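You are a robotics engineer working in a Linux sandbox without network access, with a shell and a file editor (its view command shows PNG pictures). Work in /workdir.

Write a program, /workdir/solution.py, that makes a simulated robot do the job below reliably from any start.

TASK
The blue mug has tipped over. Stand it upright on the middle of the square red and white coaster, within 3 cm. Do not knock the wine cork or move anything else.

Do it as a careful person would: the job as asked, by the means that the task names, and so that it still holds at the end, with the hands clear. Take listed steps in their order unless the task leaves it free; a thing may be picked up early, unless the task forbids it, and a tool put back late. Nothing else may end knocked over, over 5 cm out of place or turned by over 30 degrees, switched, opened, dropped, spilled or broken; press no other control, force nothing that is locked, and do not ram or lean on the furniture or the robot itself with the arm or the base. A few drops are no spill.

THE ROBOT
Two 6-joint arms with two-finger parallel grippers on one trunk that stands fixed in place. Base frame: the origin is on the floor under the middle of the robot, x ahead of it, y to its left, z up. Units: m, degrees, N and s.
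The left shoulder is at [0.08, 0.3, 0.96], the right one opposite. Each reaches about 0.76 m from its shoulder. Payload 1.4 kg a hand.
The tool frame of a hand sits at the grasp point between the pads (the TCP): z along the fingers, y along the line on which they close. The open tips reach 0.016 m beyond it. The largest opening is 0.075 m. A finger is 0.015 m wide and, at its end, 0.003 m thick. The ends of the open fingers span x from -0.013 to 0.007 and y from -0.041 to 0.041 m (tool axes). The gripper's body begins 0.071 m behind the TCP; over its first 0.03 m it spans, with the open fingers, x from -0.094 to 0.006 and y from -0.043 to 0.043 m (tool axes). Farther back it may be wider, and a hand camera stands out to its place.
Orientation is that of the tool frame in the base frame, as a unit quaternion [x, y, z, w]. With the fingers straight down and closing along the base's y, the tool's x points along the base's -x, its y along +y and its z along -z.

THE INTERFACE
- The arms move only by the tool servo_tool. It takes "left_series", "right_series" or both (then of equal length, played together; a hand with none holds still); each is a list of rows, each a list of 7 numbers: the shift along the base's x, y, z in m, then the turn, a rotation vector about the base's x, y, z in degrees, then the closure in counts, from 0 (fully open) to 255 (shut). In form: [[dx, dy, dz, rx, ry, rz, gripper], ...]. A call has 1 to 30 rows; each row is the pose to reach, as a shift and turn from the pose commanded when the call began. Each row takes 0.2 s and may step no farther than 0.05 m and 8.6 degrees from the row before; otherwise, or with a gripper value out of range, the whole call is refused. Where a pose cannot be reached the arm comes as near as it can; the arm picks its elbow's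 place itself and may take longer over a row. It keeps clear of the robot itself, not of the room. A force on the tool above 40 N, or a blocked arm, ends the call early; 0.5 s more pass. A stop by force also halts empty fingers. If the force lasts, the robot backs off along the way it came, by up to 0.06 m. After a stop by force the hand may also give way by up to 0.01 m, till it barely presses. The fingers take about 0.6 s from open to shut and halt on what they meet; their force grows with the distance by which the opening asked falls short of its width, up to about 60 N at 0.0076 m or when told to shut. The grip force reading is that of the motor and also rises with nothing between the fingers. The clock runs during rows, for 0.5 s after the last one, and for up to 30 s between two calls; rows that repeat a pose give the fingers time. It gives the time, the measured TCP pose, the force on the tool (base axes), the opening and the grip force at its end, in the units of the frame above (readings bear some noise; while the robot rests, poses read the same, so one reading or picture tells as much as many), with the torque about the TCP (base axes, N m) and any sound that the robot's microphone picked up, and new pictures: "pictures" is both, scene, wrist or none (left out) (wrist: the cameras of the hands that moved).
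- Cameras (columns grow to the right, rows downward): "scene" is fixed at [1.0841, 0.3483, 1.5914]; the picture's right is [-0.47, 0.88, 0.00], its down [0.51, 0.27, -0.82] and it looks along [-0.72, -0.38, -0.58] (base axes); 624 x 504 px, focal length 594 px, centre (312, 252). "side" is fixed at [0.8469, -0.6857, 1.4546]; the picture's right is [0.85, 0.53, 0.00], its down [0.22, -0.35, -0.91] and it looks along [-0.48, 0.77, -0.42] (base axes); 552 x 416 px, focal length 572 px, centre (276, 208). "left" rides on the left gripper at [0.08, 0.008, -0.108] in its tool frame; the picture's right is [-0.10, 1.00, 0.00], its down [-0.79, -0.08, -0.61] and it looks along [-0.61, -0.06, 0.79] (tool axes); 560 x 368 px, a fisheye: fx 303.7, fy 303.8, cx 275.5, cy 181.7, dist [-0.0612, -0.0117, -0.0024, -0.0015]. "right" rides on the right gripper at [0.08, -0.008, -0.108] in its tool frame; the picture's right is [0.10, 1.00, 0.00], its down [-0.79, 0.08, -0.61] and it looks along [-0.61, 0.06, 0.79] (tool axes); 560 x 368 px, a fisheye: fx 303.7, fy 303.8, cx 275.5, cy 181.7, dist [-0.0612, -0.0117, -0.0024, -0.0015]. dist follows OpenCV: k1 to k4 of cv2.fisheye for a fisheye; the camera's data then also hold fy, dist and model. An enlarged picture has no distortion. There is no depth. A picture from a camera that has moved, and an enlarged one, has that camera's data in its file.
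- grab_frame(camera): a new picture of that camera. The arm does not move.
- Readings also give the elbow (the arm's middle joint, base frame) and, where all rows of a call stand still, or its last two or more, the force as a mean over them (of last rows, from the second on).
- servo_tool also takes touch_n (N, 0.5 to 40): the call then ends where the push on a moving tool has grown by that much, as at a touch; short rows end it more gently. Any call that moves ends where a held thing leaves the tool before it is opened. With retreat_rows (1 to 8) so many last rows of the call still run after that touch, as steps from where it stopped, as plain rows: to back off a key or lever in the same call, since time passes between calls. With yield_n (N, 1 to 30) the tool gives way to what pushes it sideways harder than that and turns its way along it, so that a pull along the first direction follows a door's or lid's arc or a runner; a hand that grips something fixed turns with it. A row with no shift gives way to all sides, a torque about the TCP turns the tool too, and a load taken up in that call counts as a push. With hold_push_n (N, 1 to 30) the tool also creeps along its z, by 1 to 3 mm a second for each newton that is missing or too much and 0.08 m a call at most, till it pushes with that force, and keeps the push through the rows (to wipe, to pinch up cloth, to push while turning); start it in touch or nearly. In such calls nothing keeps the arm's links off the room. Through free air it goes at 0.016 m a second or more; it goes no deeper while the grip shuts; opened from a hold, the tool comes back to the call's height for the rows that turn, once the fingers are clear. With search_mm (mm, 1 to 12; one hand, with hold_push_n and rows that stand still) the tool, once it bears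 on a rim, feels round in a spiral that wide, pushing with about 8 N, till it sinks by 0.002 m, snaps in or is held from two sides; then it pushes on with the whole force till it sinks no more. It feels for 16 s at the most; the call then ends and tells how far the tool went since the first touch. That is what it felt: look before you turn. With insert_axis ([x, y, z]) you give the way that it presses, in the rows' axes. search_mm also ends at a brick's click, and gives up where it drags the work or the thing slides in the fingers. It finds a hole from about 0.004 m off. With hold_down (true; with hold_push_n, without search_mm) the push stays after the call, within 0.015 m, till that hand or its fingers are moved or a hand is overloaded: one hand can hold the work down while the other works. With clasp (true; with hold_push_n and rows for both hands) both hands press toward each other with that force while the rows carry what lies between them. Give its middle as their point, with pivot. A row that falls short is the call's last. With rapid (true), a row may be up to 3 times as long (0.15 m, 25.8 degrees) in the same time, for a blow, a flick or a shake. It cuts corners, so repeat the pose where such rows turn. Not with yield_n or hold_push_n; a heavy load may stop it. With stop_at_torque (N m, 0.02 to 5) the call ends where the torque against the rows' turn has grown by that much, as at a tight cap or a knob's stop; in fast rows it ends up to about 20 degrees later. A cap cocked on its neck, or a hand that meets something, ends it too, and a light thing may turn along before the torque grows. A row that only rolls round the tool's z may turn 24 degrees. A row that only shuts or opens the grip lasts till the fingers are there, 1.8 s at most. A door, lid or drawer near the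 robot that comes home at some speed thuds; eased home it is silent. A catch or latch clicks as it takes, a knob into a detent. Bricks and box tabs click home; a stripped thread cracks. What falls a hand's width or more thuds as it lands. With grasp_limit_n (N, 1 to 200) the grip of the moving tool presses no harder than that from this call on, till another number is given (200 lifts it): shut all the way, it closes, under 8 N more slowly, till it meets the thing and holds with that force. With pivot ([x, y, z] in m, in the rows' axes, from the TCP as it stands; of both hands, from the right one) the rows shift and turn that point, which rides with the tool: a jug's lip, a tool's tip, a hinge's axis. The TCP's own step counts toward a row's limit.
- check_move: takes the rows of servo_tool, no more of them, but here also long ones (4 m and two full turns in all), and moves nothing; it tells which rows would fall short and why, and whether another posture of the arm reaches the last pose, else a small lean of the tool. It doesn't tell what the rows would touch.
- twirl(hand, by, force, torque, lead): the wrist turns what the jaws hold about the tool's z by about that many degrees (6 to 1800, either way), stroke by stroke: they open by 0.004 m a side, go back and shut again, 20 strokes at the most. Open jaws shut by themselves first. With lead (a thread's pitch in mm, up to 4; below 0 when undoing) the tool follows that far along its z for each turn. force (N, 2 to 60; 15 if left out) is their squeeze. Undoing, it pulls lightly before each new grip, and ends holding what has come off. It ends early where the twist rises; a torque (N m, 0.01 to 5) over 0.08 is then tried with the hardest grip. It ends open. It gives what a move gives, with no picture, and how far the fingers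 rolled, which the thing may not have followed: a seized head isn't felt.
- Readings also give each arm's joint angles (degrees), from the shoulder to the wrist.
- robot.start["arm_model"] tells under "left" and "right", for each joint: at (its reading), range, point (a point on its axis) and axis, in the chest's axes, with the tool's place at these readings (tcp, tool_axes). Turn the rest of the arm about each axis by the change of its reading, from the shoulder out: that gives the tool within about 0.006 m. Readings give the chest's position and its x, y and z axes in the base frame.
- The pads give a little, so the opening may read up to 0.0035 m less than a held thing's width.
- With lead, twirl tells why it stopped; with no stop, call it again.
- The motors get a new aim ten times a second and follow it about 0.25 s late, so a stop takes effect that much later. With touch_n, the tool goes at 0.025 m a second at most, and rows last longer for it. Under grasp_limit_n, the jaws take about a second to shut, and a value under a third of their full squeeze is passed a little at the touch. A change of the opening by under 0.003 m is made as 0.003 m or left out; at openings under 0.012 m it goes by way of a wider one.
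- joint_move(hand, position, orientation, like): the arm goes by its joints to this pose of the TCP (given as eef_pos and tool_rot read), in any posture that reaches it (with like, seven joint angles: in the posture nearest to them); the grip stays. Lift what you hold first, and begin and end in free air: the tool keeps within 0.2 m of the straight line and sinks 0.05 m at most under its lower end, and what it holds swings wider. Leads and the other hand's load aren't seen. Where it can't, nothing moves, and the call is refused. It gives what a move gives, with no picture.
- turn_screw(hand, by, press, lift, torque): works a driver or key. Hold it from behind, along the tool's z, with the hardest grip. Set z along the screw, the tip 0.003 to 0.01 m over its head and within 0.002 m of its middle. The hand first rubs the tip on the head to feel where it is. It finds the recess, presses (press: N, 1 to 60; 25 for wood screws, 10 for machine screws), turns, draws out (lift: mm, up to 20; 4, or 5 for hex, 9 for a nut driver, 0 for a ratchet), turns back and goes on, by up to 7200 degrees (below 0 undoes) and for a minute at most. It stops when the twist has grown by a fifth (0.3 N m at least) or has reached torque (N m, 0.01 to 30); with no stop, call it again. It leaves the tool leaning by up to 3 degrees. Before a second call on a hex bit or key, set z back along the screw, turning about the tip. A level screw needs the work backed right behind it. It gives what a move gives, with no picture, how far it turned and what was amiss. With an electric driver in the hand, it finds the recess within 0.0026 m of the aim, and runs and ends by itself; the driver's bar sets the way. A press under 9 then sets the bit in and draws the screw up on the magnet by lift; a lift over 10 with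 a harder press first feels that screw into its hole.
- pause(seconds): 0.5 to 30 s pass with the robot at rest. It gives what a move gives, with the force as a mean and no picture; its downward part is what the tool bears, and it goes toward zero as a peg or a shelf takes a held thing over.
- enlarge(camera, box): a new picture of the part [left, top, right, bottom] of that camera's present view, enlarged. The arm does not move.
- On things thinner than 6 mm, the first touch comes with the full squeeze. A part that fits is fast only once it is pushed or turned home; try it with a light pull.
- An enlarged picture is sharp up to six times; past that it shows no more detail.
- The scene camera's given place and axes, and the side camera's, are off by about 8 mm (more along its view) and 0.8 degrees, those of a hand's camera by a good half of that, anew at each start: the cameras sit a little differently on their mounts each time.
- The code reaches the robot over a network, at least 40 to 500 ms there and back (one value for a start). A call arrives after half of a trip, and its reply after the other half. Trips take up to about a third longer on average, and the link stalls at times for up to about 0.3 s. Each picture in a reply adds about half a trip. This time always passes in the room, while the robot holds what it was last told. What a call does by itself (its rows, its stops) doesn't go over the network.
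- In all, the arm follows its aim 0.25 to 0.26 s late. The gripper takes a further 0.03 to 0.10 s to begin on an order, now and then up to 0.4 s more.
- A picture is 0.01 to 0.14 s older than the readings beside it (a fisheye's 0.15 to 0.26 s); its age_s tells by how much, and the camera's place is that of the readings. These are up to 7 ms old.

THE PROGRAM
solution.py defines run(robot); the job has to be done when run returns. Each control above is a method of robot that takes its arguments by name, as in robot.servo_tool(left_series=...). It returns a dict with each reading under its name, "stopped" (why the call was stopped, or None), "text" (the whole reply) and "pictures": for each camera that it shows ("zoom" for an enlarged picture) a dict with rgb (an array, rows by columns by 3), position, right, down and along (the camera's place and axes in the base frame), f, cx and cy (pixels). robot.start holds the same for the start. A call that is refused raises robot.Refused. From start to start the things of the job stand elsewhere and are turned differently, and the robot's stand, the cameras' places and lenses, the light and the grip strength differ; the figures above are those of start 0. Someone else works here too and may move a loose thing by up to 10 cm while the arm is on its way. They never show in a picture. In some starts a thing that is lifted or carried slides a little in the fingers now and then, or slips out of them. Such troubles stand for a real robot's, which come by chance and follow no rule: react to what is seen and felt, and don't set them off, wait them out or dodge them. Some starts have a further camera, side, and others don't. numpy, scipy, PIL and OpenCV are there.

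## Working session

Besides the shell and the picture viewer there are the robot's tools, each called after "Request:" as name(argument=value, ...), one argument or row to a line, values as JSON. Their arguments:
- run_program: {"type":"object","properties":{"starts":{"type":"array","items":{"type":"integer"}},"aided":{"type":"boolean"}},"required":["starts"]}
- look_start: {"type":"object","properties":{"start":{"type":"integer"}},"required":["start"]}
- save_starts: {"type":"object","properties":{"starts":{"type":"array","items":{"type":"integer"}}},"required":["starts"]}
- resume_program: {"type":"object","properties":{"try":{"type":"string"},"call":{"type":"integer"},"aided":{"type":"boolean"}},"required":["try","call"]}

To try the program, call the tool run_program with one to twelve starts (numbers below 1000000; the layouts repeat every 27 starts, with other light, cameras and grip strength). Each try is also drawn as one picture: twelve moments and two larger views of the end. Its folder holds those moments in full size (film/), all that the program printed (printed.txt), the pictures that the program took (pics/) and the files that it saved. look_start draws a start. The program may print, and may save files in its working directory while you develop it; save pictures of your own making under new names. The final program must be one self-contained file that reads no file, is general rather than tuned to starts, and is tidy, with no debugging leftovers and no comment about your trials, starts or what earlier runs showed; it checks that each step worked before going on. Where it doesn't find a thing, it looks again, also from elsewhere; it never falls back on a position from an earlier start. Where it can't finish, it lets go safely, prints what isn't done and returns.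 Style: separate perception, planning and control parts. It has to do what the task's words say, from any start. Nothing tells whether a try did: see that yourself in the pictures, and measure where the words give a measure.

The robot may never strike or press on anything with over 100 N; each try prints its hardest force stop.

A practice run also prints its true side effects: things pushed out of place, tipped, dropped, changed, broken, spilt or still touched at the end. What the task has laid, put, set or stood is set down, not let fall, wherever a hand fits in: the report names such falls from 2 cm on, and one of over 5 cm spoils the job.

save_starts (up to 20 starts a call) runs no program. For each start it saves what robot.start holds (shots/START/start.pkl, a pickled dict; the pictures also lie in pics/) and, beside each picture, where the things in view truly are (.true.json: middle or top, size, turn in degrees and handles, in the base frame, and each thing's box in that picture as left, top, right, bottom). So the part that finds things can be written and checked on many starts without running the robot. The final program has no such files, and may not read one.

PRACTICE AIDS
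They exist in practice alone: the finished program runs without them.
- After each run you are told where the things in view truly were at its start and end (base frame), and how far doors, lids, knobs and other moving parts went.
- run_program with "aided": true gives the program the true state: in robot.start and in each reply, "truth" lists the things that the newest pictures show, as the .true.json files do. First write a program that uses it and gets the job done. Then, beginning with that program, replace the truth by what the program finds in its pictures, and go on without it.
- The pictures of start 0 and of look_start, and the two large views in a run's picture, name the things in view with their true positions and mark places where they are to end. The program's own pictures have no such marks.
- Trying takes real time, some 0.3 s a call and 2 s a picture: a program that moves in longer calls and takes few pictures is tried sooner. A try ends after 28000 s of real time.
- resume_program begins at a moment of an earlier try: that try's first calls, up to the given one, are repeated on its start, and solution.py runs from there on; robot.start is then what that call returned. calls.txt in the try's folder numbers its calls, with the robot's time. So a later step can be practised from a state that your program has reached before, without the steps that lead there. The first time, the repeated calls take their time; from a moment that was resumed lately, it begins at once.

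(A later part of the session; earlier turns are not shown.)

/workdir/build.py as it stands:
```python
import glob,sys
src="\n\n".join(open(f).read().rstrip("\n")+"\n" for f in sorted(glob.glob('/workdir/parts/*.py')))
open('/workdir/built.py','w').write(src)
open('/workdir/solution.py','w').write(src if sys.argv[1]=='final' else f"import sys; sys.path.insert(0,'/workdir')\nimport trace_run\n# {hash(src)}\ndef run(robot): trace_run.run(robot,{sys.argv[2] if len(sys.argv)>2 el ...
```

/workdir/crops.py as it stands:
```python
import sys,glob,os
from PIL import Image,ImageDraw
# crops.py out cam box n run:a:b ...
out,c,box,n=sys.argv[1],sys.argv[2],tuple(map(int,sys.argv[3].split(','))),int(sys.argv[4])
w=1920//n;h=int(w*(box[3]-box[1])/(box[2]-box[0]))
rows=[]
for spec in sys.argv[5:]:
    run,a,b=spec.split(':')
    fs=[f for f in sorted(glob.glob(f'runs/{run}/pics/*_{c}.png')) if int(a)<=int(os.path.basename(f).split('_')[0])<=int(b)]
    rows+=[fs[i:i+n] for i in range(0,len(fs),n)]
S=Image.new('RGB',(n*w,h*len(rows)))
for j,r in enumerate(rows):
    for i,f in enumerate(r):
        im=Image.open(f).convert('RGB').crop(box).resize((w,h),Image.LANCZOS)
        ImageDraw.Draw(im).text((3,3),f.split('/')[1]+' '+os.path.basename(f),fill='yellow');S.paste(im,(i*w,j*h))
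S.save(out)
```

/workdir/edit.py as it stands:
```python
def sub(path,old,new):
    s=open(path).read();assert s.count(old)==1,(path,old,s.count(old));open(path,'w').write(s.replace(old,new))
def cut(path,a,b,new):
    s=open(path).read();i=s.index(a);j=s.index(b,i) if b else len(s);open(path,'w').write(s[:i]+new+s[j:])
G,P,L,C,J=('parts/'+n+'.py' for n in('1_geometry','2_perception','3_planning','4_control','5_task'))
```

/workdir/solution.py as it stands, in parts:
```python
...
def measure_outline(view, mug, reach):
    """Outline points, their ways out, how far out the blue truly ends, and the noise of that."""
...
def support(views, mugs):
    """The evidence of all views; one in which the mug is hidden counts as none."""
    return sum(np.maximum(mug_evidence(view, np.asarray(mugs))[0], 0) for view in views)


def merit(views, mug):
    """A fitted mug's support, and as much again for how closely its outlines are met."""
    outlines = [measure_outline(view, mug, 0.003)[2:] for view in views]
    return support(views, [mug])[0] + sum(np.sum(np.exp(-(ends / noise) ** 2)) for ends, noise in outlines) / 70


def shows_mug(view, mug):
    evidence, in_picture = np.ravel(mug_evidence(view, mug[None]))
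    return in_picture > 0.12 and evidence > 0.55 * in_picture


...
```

View /workdir/v/a.png

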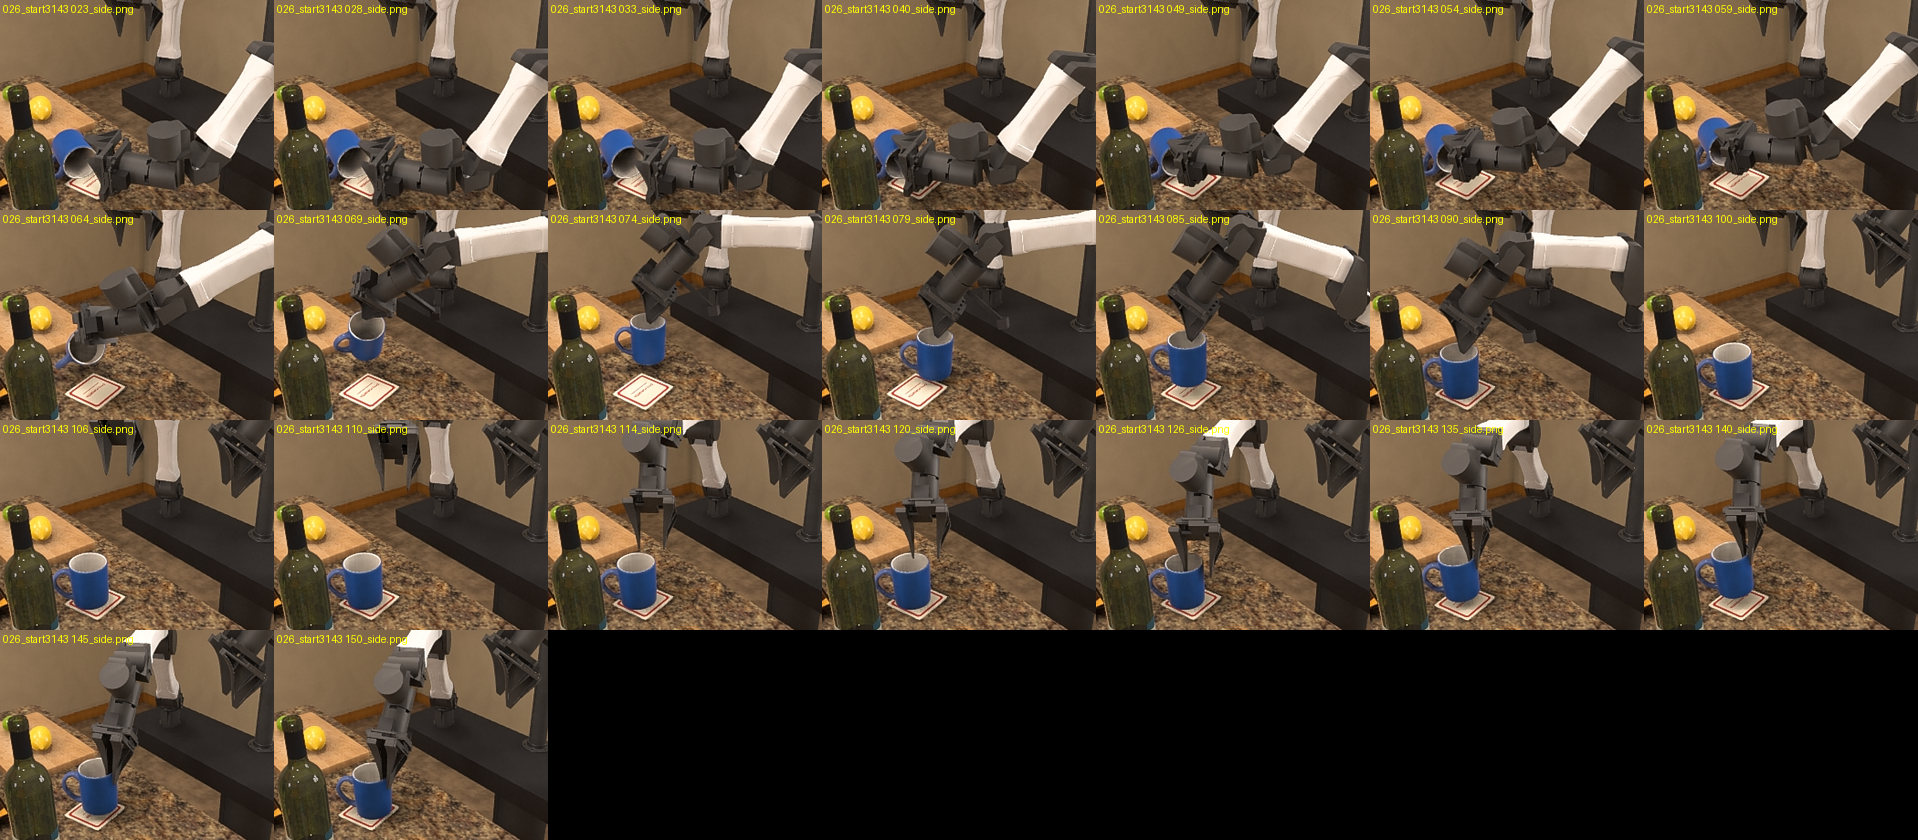

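```bash
cd /workdir && python3 - <<'E'
from edit import *
cut(P,'def merit(views, mug):','def shows_mug','''def merit(views, mug):
    """A fitted mug's support, and about as much again where its outlines are met closely."""
    outlines = [measure_outline(view, mug, 0.003) for view in views]
    met = sum(np.exp(-(ends / noise) ** 2).sum() for _, _, ends, noise in outlines)
    return support(views, [mug])[0] + met / 70


''')
E
python3 build.py final; awk 'length>110{print FILENAME": "FNR": "length}' solution.py; cp solution.py solution_v2.py; python3 -c "
import random;random.seed(5)
L=list(range(27));random.shuffle(L);print([27*random.randrange(200,36000)+l for l in L],L)"
```

```text
[694496, 287803, 132682, 250950, 792513, 229594, 239408, 8556, 14814, 376027, 386673, 298866, 299987, 517308, 560406, 357323, 959527, 367747, 326849, 353754, 683494, 534107, 43573, 644501, 739580, 299060, 263215] [2, 10, 4, 12, 9, 13, 26, 24, 18, 25, 6, 3, 17, 15, 21, 5, 1, 7, 14, 0, 16, 20, 22, 11, 23, 8, 19]
```

Request:
run_program(
  starts=[694496,287803,132682,250950,792513,229594,239408,8556,14814,376027,386673,298866],
)

```text
start 694496: the program ran to its end; ended at 79 s after 103 calls; force stops 0; side effects: none; picture: runs/027_start694496/film.png
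truly, at the start (base frame, m): mug middle [0.618, -0.043, 0.931], turned -8.0 degrees; coaster middle [0.476, 0.375, 0.901], turned 36.0 degrees; wine cork middle [0.646, 0.389, 0.919], turned 89.0 degrees; lemon middle [0.562, -0.26, 0.95], turned -112.0 degrees; wooden board middle [0.57, -0.32, 0.911], turned -90.0 degrees; lime middle [0.577, -0.4, 0.945], turned -62.0 degrees; serving drawer middle [0.626, -0.135, 0.761], slid to 0.0 (shut 0.0, open 0.4); wooden spoon middle [0.702, 0.4, 0.908], turned 92.0 degrees; bar drawer middle [0.626, 0.55, 0.762], slid to 0.0 (shut 0.0, open 0.4)
truly, at the end (base frame, m): mug middle [0.49, 0.382, 0.949], turned 36.0 degrees; coaster middle [0.476, 0.375, 0.901], turned 36.0 degrees; wine cork middle [0.646, 0.389, 0.919], turned 89.0 degrees; lemon middle [0.562, -0.26, 0.95], turned -112.0 degrees
truly, parts that move: serving drawer slides from 0 (shut) to 400 (open) mm: 0 at the start, 0 to 0 on the way, 0 at the end; bar drawer slides from 0 (shut) to 400 (open) mm: 0 at the start, 0 to 0 on the way, 0 at the end; corkscrew lever turns from 0 (shut) to 130 (open) degrees: 0 at the start, 0 to 0 on the way, 0 at the end
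The mug stands on the middle of the coaster.

start 287803: the program ran to its end; ended at 76 s after 86 calls; force stops 0; side effects: none; picture: runs/027_start287803/film.png
truly, at the start (base frame, m): mug middle [0.568, -0.143, 0.931], turned -8.0 degrees; coaster middle [0.541, -0.007, 0.901], turned -109.0 degrees; wine cork middle [0.578, 0.285, 0.919], turned 34.0 degrees; lemon middle [0.512, -0.36, 0.95], turned -112.0 degrees; wooden board middle [0.52, -0.42, 0.911], turned -90.0 degrees; serving drawer middle [0.576, -0.236, 0.761], slid to 0.0 (shut 0.0, open 0.4); lime middle [0.527, -0.5, 0.945], turned -62.0 degrees; bar drawer middle [0.576, 0.45, 0.762], slid to 0.0 (shut 0.0, open 0.4); wooden spoon middle [0.652, 0.3, 0.908], turned 92.0 degrees
truly, at the end (base frame, m): mug middle [0.552, -0.012, 0.949], turned -31.0 degrees; coaster middle [0.541, -0.007, 0.901], turned -109.0 degrees; wine cork middle [0.578, 0.285, 0.919], turned 34.0 degrees; lemon middle [0.512, -0.36, 0.95], turned -112.0 degrees; wooden board middle [0.52, -0.42, 0.911], turned -90.0 degrees; red wine bottle middle [0.704, 0.02, 1.049], turned -102.0 degrees; lime middle [0.527, -0.5, 0.945], turned -62.0 degrees
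truly, parts that move: serving drawer slides from 0 (shut) to 400 (open) mm: 0 at the start, 0 to 0 on the way, 0 at the end; bar drawer slides from 0 (shut) to 400 (open) mm: 0 at the start, 0 to 0 on the way, 0 at the end; corkscrew worm turns from 0 (shut) to 90 (open) degrees: -0 at the start, -0 to -0 on the way, -0 at the end; corkscrew lever turns from 0 (shut) to 130 (open) degrees: 0 at the start, 0 to 0 on the way, 0 at the end
The mug stands on the middle of the coaster.

start 132682: the program ran to its end; ended at 77 s after 91 calls; force stops 0; side effects: none; picture: runs/027_start132682/film.png
truly, at the start (base frame, m): mug middle [0.568, -0.093, 0.931], turned -8.0 degrees; coaster middle [0.5, 0.08, 0.901], turned -25.0 degrees; wine cork middle [0.415, 0.194, 0.919], turned -121.0 degrees; lemon middle [0.512, -0.31, 0.95], turned -112.0 degrees; wooden board middle [0.52, -0.37, 0.911], turned -90.0 degrees; lime middle [0.527, -0.45, 0.945], turned -62.0 degrees; serving drawer middle [0.576, -0.185, 0.761], slid to 0.0 (shut 0.0, open 0.4); wooden spoon middle [0.652, 0.35, 0.908], turned 92.0 degrees; bar drawer middle [0.576, 0.5, 0.762], slid to 0.0 (shut 0.0, open 0.4)
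truly, at the end (base frame, m): mug middle [0.512, 0.073, 0.949], turned -27.0 degrees; coaster middle [0.5, 0.08, 0.901], turned -25.0 degrees; wine cork middle [0.415, 0.194, 0.919], turned -121.0 degrees; lemon middle [0.512, -0.31, 0.95], turned -112.0 degrees; wooden board middle [0.52, -0.37, 0.911], turned -90.0 degrees; lime middle [0.527, -0.45, 0.945], turned -62.0 degrees; red wine bottle middle [0.704, 0.07, 1.049], turned -102.0 degrees
truly, parts that move: serving drawer slides from 0 (shut) to 400 (open) mm: 0 at the start, 0 to 0 on the way, 0 at the end; bar drawer slides from 0 (shut) to 400 (open) mm: 0 at the start, 0 to 0 on the way, 0 at the end; corkscrew worm turns from 0 (shut) to 90 (open) degrees: -0 at the start, -0 to -0 on the way, -0 at the end; corkscrew lever turns from 0 (shut) to 130 (open) degrees: 0 at the start, 0 to 0 on the way, 0 at the end
The mug stands on the middle of the coaster.

start 250950: the program ran to its end; ended at 76 s after 97 calls; force stops 0; side effects: none; picture: runs/027_start250950/film.png
truly, at the start (base frame, m): mug middle [0.668, -0.043, 0.931], turned -8.0 degrees; coaster middle [0.506, 0.069, 0.901], turned -5.0 degrees; wine cork middle [0.594, 0.31, 0.919], turned 94.0 degrees; wooden board middle [0.62, -0.32, 0.911], turned -90.0 degrees; lemon middle [0.612, -0.26, 0.95], turned -112.0 degrees; lime middle [0.627, -0.4, 0.945], turned -62.0 degrees; serving drawer middle [0.676, -0.135, 0.761], slid to 0.0 (shut 0.0, open 0.4); wooden spoon middle [0.752, 0.4, 0.908], turned 92.0 degrees; bar drawer middle [0.676, 0.55, 0.762], slid to 0.0 (shut 0.0, open 0.4)
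truly, at the end (base frame, m): mug middle [0.517, 0.067, 0.949], turned 3.0 degrees; coaster middle [0.506, 0.069, 0.901], turned -5.0 degrees; wine cork middle [0.594, 0.31, 0.919], turned 94.0 degrees; lemon middle [0.612, -0.26, 0.95], turned -112.0 degrees; wooden board middle [0.62, -0.32, 0.911], turned -90.0 degrees
truly, parts that move: serving drawer slides from 0 (shut) to 400 (open) mm: 0 at the start, 0 to 0 on the way, 0 at the end; bar drawer slides from 0 (shut) to 400 (open) mm: 0 at the start, 0 to 0 on the way, 0 at the end; corkscrew worm turns from 0 (shut) to 90 (open) degrees: -0 at the start, -0 to -0 on the way, -0 at the end; corkscrew lever turns from 0 (shut) to 130 (open) degrees: 0 at the start, 0 to 0 on the way, 0 at the end
The mug stands on the middle of the coaster.

start 792513: the program ran to its end; ended at 83 s after 103 calls; force stops 0; side effects: none; picture: runs/027_start792513/film.png
truly, at the start (base frame, m): mug middle [0.618, -0.043, 0.931], turned -8.0 degrees; coaster middle [0.546, 0.323, 0.901], turned -47.0 degrees; wine cork middle [0.478, 0.433, 0.919], turned 52.0 degrees; wooden board middle [0.57, -0.32, 0.911], turned -90.0 degrees; lemon middle [0.562, -0.26, 0.95], turned -112.0 degrees; lime middle [0.577, -0.4, 0.945], turned -62.0 degrees; serving drawer middle [0.626, -0.135, 0.761], slid to 0.0 (shut 0.0, open 0.4); wooden spoon middle [0.702, 0.4, 0.908], turned 92.0 degrees; bar drawer middle [0.626, 0.55, 0.762], slid to 0.0 (shut 0.0, open 0.4)
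truly, at the end (base frame, m): mug middle [0.552, 0.331, 0.949], turned 37.0 degrees; coaster middle [0.546, 0.323, 0.901], turned -47.0 degrees; wine cork middle [0.478, 0.433, 0.919], turned 52.0 degrees; lemon middle [0.562, -0.26, 0.95], turned -112.0 degrees; wooden board middle [0.57, -0.32, 0.911], turned -90.0 degrees
truly, parts that move: serving drawer slides from 0 (shut) to 400 (open) mm: 0 at the start, 0 to 0 on the way, 0 at the end; bar drawer slides from 0 (shut) to 400 (open) mm: 0 at the start, 0 to 0 on the way, 0 at the end; corkscrew worm turns from 0 (shut) to 90 (open) degrees: -0 at the start, -0 to -0 on the way, -0 at the end; corkscrew lever turns from 0 (shut) to 130 (open) degrees: 0 at the start, 0 to 0 on the way, 0 at the end
The mug stands on the middle of the coaster.

start 229594: the program ran to its end; ended at 166 s after 157 calls; force stops 0; side effects: none; picture: runs/027_start229594/film.png
truly, at the start (base frame, m): mug middle [0.618, -0.093, 0.931], turned -8.0 degrees; coaster middle [0.619, 0.064, 0.901], turned 78.0 degrees; wine cork middle [0.6, 0.277, 0.919], turned -15.0 degrees; lemon middle [0.562, -0.31, 0.95], turned -112.0 degrees; wooden board middle [0.57, -0.37, 0.911], turned -90.0 degrees; lime middle [0.577, -0.45, 0.945], turned -62.0 degrees; serving drawer middle [0.626, -0.185, 0.761], slid to 0.0 (shut 0.0, open 0.4); bar drawer middle [0.626, 0.5, 0.762], slid to 0.0 (shut 0.0, open 0.4); wooden spoon middle [0.702, 0.35, 0.908], turned 92.0 degrees
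truly, at the end (base frame, m): mug middle [0.629, 0.06, 0.949], turned -19.0 degrees; coaster middle [0.619, 0.064, 0.901], turned 78.0 degrees; wine cork middle [0.6, 0.277, 0.919], turned -15.0 degrees; lemon middle [0.562, -0.31, 0.95], turned -112.0 degrees
truly, parts that move: serving drawer slides from 0 (shut) to 400 (open) mm: 0 at the start, 0 to 0 on the way, 0 at the end; bar drawer slides from 0 (shut) to 400 (open) mm: 0 at the start, 0 to 0 on the way, 0 at the end; corkscrew worm turns from 0 (shut) to 90 (open) degrees: -0 at the start, -0 to -0 on the way, -0 at the end; corkscrew lever turns from 0 (shut) to 130 (open) degrees: 0 at the start, 0 to 0 on the way, 0 at the end
The mug stands on the middle of the coaster.

start 239408: the program ran to its end; ended at 81 s after 104 calls; force stops 0; side effects: none; picture: runs/027_start239408/film.png
truly, at the start (base frame, m): mug middle [0.618, -0.093, 0.931], turned -8.0 degrees; coaster middle [0.486, 0.22, 0.901], turned 47.0 degrees; wine cork middle [0.599, 0.335, 0.919], turned -15.0 degrees; lemon middle [0.562, -0.31, 0.95], turned -112.0 degrees; wooden board middle [0.57, -0.37, 0.911], turned -90.0 degrees; lime middle [0.577, -0.45, 0.945], turned -62.0 degrees; serving drawer middle [0.626, -0.185, 0.761], slid to 0.0 (shut 0.0, open 0.4); bar drawer middle [0.626, 0.5, 0.762], slid to 0.0 (shut 0.0, open 0.4); wooden spoon middle [0.702, 0.35, 0.908], turned 92.0 degrees
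truly, at the end (base frame, m): mug middle [0.499, 0.224, 0.949], turned 15.0 degrees; coaster middle [0.486, 0.22, 0.901], turned 47.0 degrees; wine cork middle [0.599, 0.335, 0.919], turned -15.0 degrees; lemon middle [0.562, -0.31, 0.95], turned -112.0 degrees; wooden board middle [0.57, -0.37, 0.911], turned -90.0 degrees
truly, parts that move: serving drawer slides from 0 (shut) to 400 (open) mm: 0 at the start, 0 to 0 on the way, 0 at the end; bar drawer slides from 0 (shut) to 400 (open) mm: 0 at the start, 0 to 0 on the way, 0 at the end; corkscrew worm turns from 0 (shut) to 90 (open) degrees: -0 at the start, -0 to -0 on the way, -0 at the end; corkscrew lever turns from 0 (shut) to 130 (open) degrees: 0 at the start, 0 to 0 on the way, 0 at the end
The mug stands on the middle of the coaster.

start 8556: the program ran to its end; ended at 77 s after 107 calls; force stops 0; side effects: none; picture: runs/027_start8556/film.png
truly, at the start (base frame, m): mug middle [0.618, -0.143, 0.931], turned -8.0 degrees; coaster middle [0.526, 0.146, 0.901], turned 24.0 degrees; wine cork middle [0.63, 0.167, 0.919], turned -9.0 degrees; lemon middle [0.562, -0.36, 0.95], turned -112.0 degrees; wooden board middle [0.57, -0.42, 0.911], turned -90.0 degrees; lime middle [0.577, -0.5, 0.945], turned -62.0 degrees; serving drawer middle [0.626, -0.236, 0.761], slid to 0.0 (shut 0.0, open 0.4); bar drawer middle [0.626, 0.45, 0.762], slid to 0.0 (shut 0.0, open 0.4); wooden spoon middle [0.702, 0.3, 0.908], turned 92.0 degrees
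truly, at the end (base frame, m): mug middle [0.536, 0.143, 0.949], turned -26.0 degrees; coaster middle [0.526, 0.146, 0.901], turned 24.0 degrees; wine cork middle [0.63, 0.167, 0.919], turned -9.0 degrees; lemon middle [0.562, -0.36, 0.95], turned -112.0 degrees
truly, parts that move: serving drawer slides from 0 (shut) to 400 (open) mm: 0 at the start, 0 to 0 on the way, 0 at the end; bar drawer slides from 0 (shut) to 400 (open) mm: 0 at the start, 0 to 0 on the way, 0 at the end; corkscrew lever turns from 0 (shut) to 130 (open) degrees: 0 at the start, 0 to 0 on the way, 0 at the end; corkscrew worm turns from 0 (shut) to 90 (open) degrees: -0 at the start, -0 to -0 on the way, -0 at the end
The mug stands on the middle of the coaster.

start 14814: the program ran to its end; ended at 83 s after 93 calls; force stops 0; side effects: none; picture: runs/027_start14814/film.png
truly, at the start (base frame, m): mug middle [0.618, -0.043, 0.931], turned -8.0 degrees; coaster middle [0.536, 0.123, 0.901], turned -148.0 degrees; wine cork middle [0.556, 0.412, 0.919], turned -87.0 degrees; wooden board middle [0.57, -0.32, 0.911], turned -90.0 degrees; lemon middle [0.562, -0.26, 0.95], turned -112.0 degrees; lime middle [0.577, -0.4, 0.945], turned -62.0 degrees; serving drawer middle [0.626, -0.135, 0.761], slid to 0.0 (shut 0.0, open 0.4); wooden spoon middle [0.702, 0.4, 0.908], turned 92.0 degrees; bar drawer middle [0.626, 0.55, 0.762], slid to 0.0 (shut 0.0, open 0.4)
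truly, at the end (base frame, m): mug middle [0.55, 0.121, 0.949], turned 4.0 degrees; coaster middle [0.536, 0.123, 0.901], turned -148.0 degrees; wine cork middle [0.556, 0.412, 0.919], turned -87.0 degrees; lemon middle [0.562, -0.26, 0.95], turned -112.0 degrees; wooden board middle [0.57, -0.32, 0.911], turned -90.0 degrees; lime middle [0.577, -0.4, 0.945], turned -62.0 degrees
truly, parts that move: serving drawer slides from 0 (shut) to 400 (open) mm: 0 at the start, 0 to 0 on the way, 0 at the end; bar drawer slides from 0 (shut) to 400 (open) mm: 0 at the start, 0 to 0 on the way, 0 at the end; corkscrew worm turns from 0 (shut) to 90 (open) degrees: -0 at the start, -0 to -0 on the way, -0 at the end; corkscrew lever turns from 0 (shut) to 130 (open) degrees: 0 at the start, 0 to 0 on the way, 0 at the end
The mug stands on the middle of the coaster.

start 376027: the program ran to its end; ended at 77 s after 106 calls; force stops 0; side effects: none; picture: runs/027_start376027/film.png
truly, at the start (base frame, m): mug middle [0.618, -0.093, 0.931], turned -8.0 degrees; coaster middle [0.482, 0.105, 0.901], turned -73.0 degrees; wine cork middle [0.431, 0.226, 0.919], turned -157.0 degrees; lemon middle [0.562, -0.31, 0.95], turned -112.0 degrees; wooden board middle [0.57, -0.37, 0.911], turned -90.0 degrees; lime middle [0.577, -0.45, 0.945], turned -62.0 degrees; serving drawer middle [0.626, -0.185, 0.761], slid to 0.0 (shut 0.0, open 0.4); bar drawer middle [0.626, 0.5, 0.762], slid to 0.0 (shut 0.0, open 0.4); wooden spoon middle [0.702, 0.35, 0.908], turned 92.0 degrees
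truly, at the end (base frame, m): mug middle [0.495, 0.104, 0.949], turned 13.0 degrees; coaster middle [0.482, 0.105, 0.901], turned -73.0 degrees; wine cork middle [0.431, 0.226, 0.919], turned -157.0 degrees; lemon middle [0.562, -0.31, 0.95], turned -112.0 degrees; wooden board middle [0.57, -0.37, 0.911], turned -90.0 degrees
truly, parts that move: serving drawer slides from 0 (shut) to 400 (open) mm: 0 at the start, 0 to 0 on the way, 0 at the end; bar drawer slides from 0 (shut) to 400 (open) mm: 0 at the start, 0 to 0 on the way, 0 at the end; corkscrew worm turns from 0 (shut) to 90 (open) degrees: -0 at the start, -0 to -0 on the way, -0 at the end; corkscrew lever turns from 0 (shut) to 130 (open) degrees: 0 at the start, 0 to 0 on the way, 0 at the end
The mug stands on the middle of the coaster.

start 386673: the program ran to its end; ended at 74 s after 97 calls; force stops 0; side effects: none; picture: runs/027_start386673/film.png
truly, at the start (base frame, m): mug middle [0.668, -0.093, 0.931], turned -8.0 degrees; coaster middle [0.512, 0.06, 0.901], turned 123.0 degrees; wine cork middle [0.621, 0.207, 0.919], turned 147.0 degrees; lemon middle [0.612, -0.31, 0.95], turned -112.0 degrees; wooden board middle [0.62, -0.37, 0.911], turned -90.0 degrees; lime middle [0.627, -0.45, 0.945], turned -62.0 degrees; serving drawer middle [0.676, -0.186, 0.761], slid to 0.0 (shut 0.0, open 0.4); wooden spoon middle [0.752, 0.35, 0.908], turned 92.0 degrees; bar drawer middle [0.676, 0.5, 0.762], slid to 0.0 (shut 0.0, open 0.4)
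truly, at the end (base frame, m): mug middle [0.522, 0.058, 0.949], turned -3.0 degrees; coaster middle [0.512, 0.06, 0.901], turned 123.0 degrees; wine cork middle [0.621, 0.207, 0.919], turned 147.0 degrees; lemon middle [0.612, -0.31, 0.95], turned -112.0 degrees
truly, parts that move: serving drawer slides from 0 (shut) to 400 (open) mm: 0 at the start, 0 to 0 on the way, 0 at the end; bar drawer slides from 0 (shut) to 400 (open) mm: 0 at the start, 0 to 0 on the way, 0 at the end; corkscrew worm turns from 0 (shut) to 90 (open) degrees: -0 at the start, -0 to -0 on the way, -0 at the end; corkscrew lever turns from 0 (shut) to 130 (open) degrees: 0 at the start, 0 to 0 on the way, 0 at the end
The mug stands on the middle of the coaster.

start 298866: the program ran to its end; ended at 115 s after 108 calls; force stops 0; side effects: none; picture: runs/027_start298866/film.png
truly, at the start (base frame, m): mug middle [0.618, -0.093, 0.931], turned -8.0 degrees; coaster middle [0.462, 0.35, 0.901], turned 137.0 degrees; wine cork middle [0.63, 0.513, 0.919], turned -48.0 degrees; lemon middle [0.562, -0.31, 0.95], turned -112.0 degrees; wooden board middle [0.57, -0.37, 0.911], turned -90.0 degrees; lime middle [0.577, -0.45, 0.945], turned -62.0 degrees; serving drawer middle [0.626, -0.185, 0.761], slid to 0.0 (shut 0.0, open 0.4); bar drawer middle [0.626, 0.5, 0.762], slid to 0.0 (shut 0.0, open 0.4); wooden spoon middle [0.702, 0.35, 0.908], turned 92.0 degrees
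truly, at the end (base frame, m): mug middle [0.477, 0.355, 0.949], turned 27.0 degrees; coaster middle [0.462, 0.35, 0.901], turned 137.0 degrees; wine cork middle [0.63, 0.513, 0.919], turned -48.0 degrees; lemon middle [0.562, -0.31, 0.95], turned -112.0 degrees
truly, parts that move: serving drawer slides from 0 (shut) to 400 (open) mm: 0 at the start, 0 to 0 on the way, 0 at the end; bar drawer slides from 0 (shut) to 400 (open) mm: 0 at the start, 0 to 0 on the way, 0 at the end; corkscrew worm turns from 0 (shut) to 90 (open) degrees: -0 at the start, -0 to -0 on the way, -0 at the end; corkscrew lever turns from 0 (shut) to 130 (open) degrees: 0 at the start, 0 to 0 on the way, 0 at the end
The mug stands on the middle of the coaster.
```

```bash
cd /workdir && python3 crops.py v/a.png side 120,90,460,340 7 027_start229594:20:160
```

```text
(no output)
```

View /workdir/v/a.png

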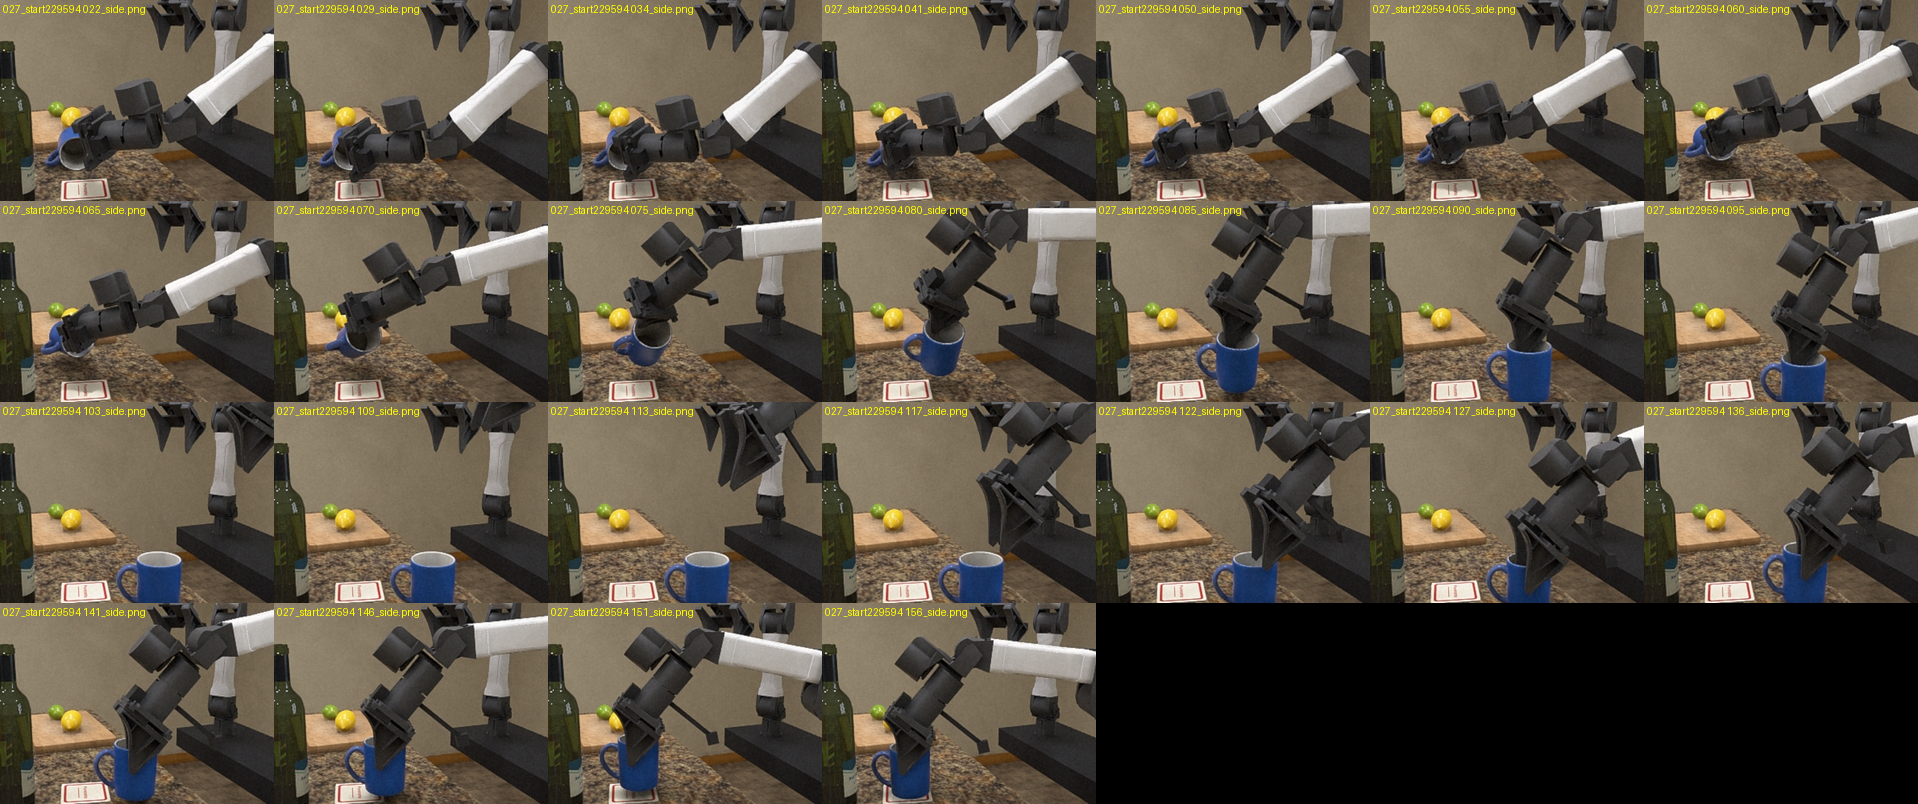

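```bash
cd /workdir && python3 build.py trace "drop=(1,2,7)" && cat solution.py
```

```text
import sys; sys.path.insert(0,'/workdir')
import trace_run
# -5204169240242172767
def run(robot): trace_run.run(robot,drop=(1,2,7))
```

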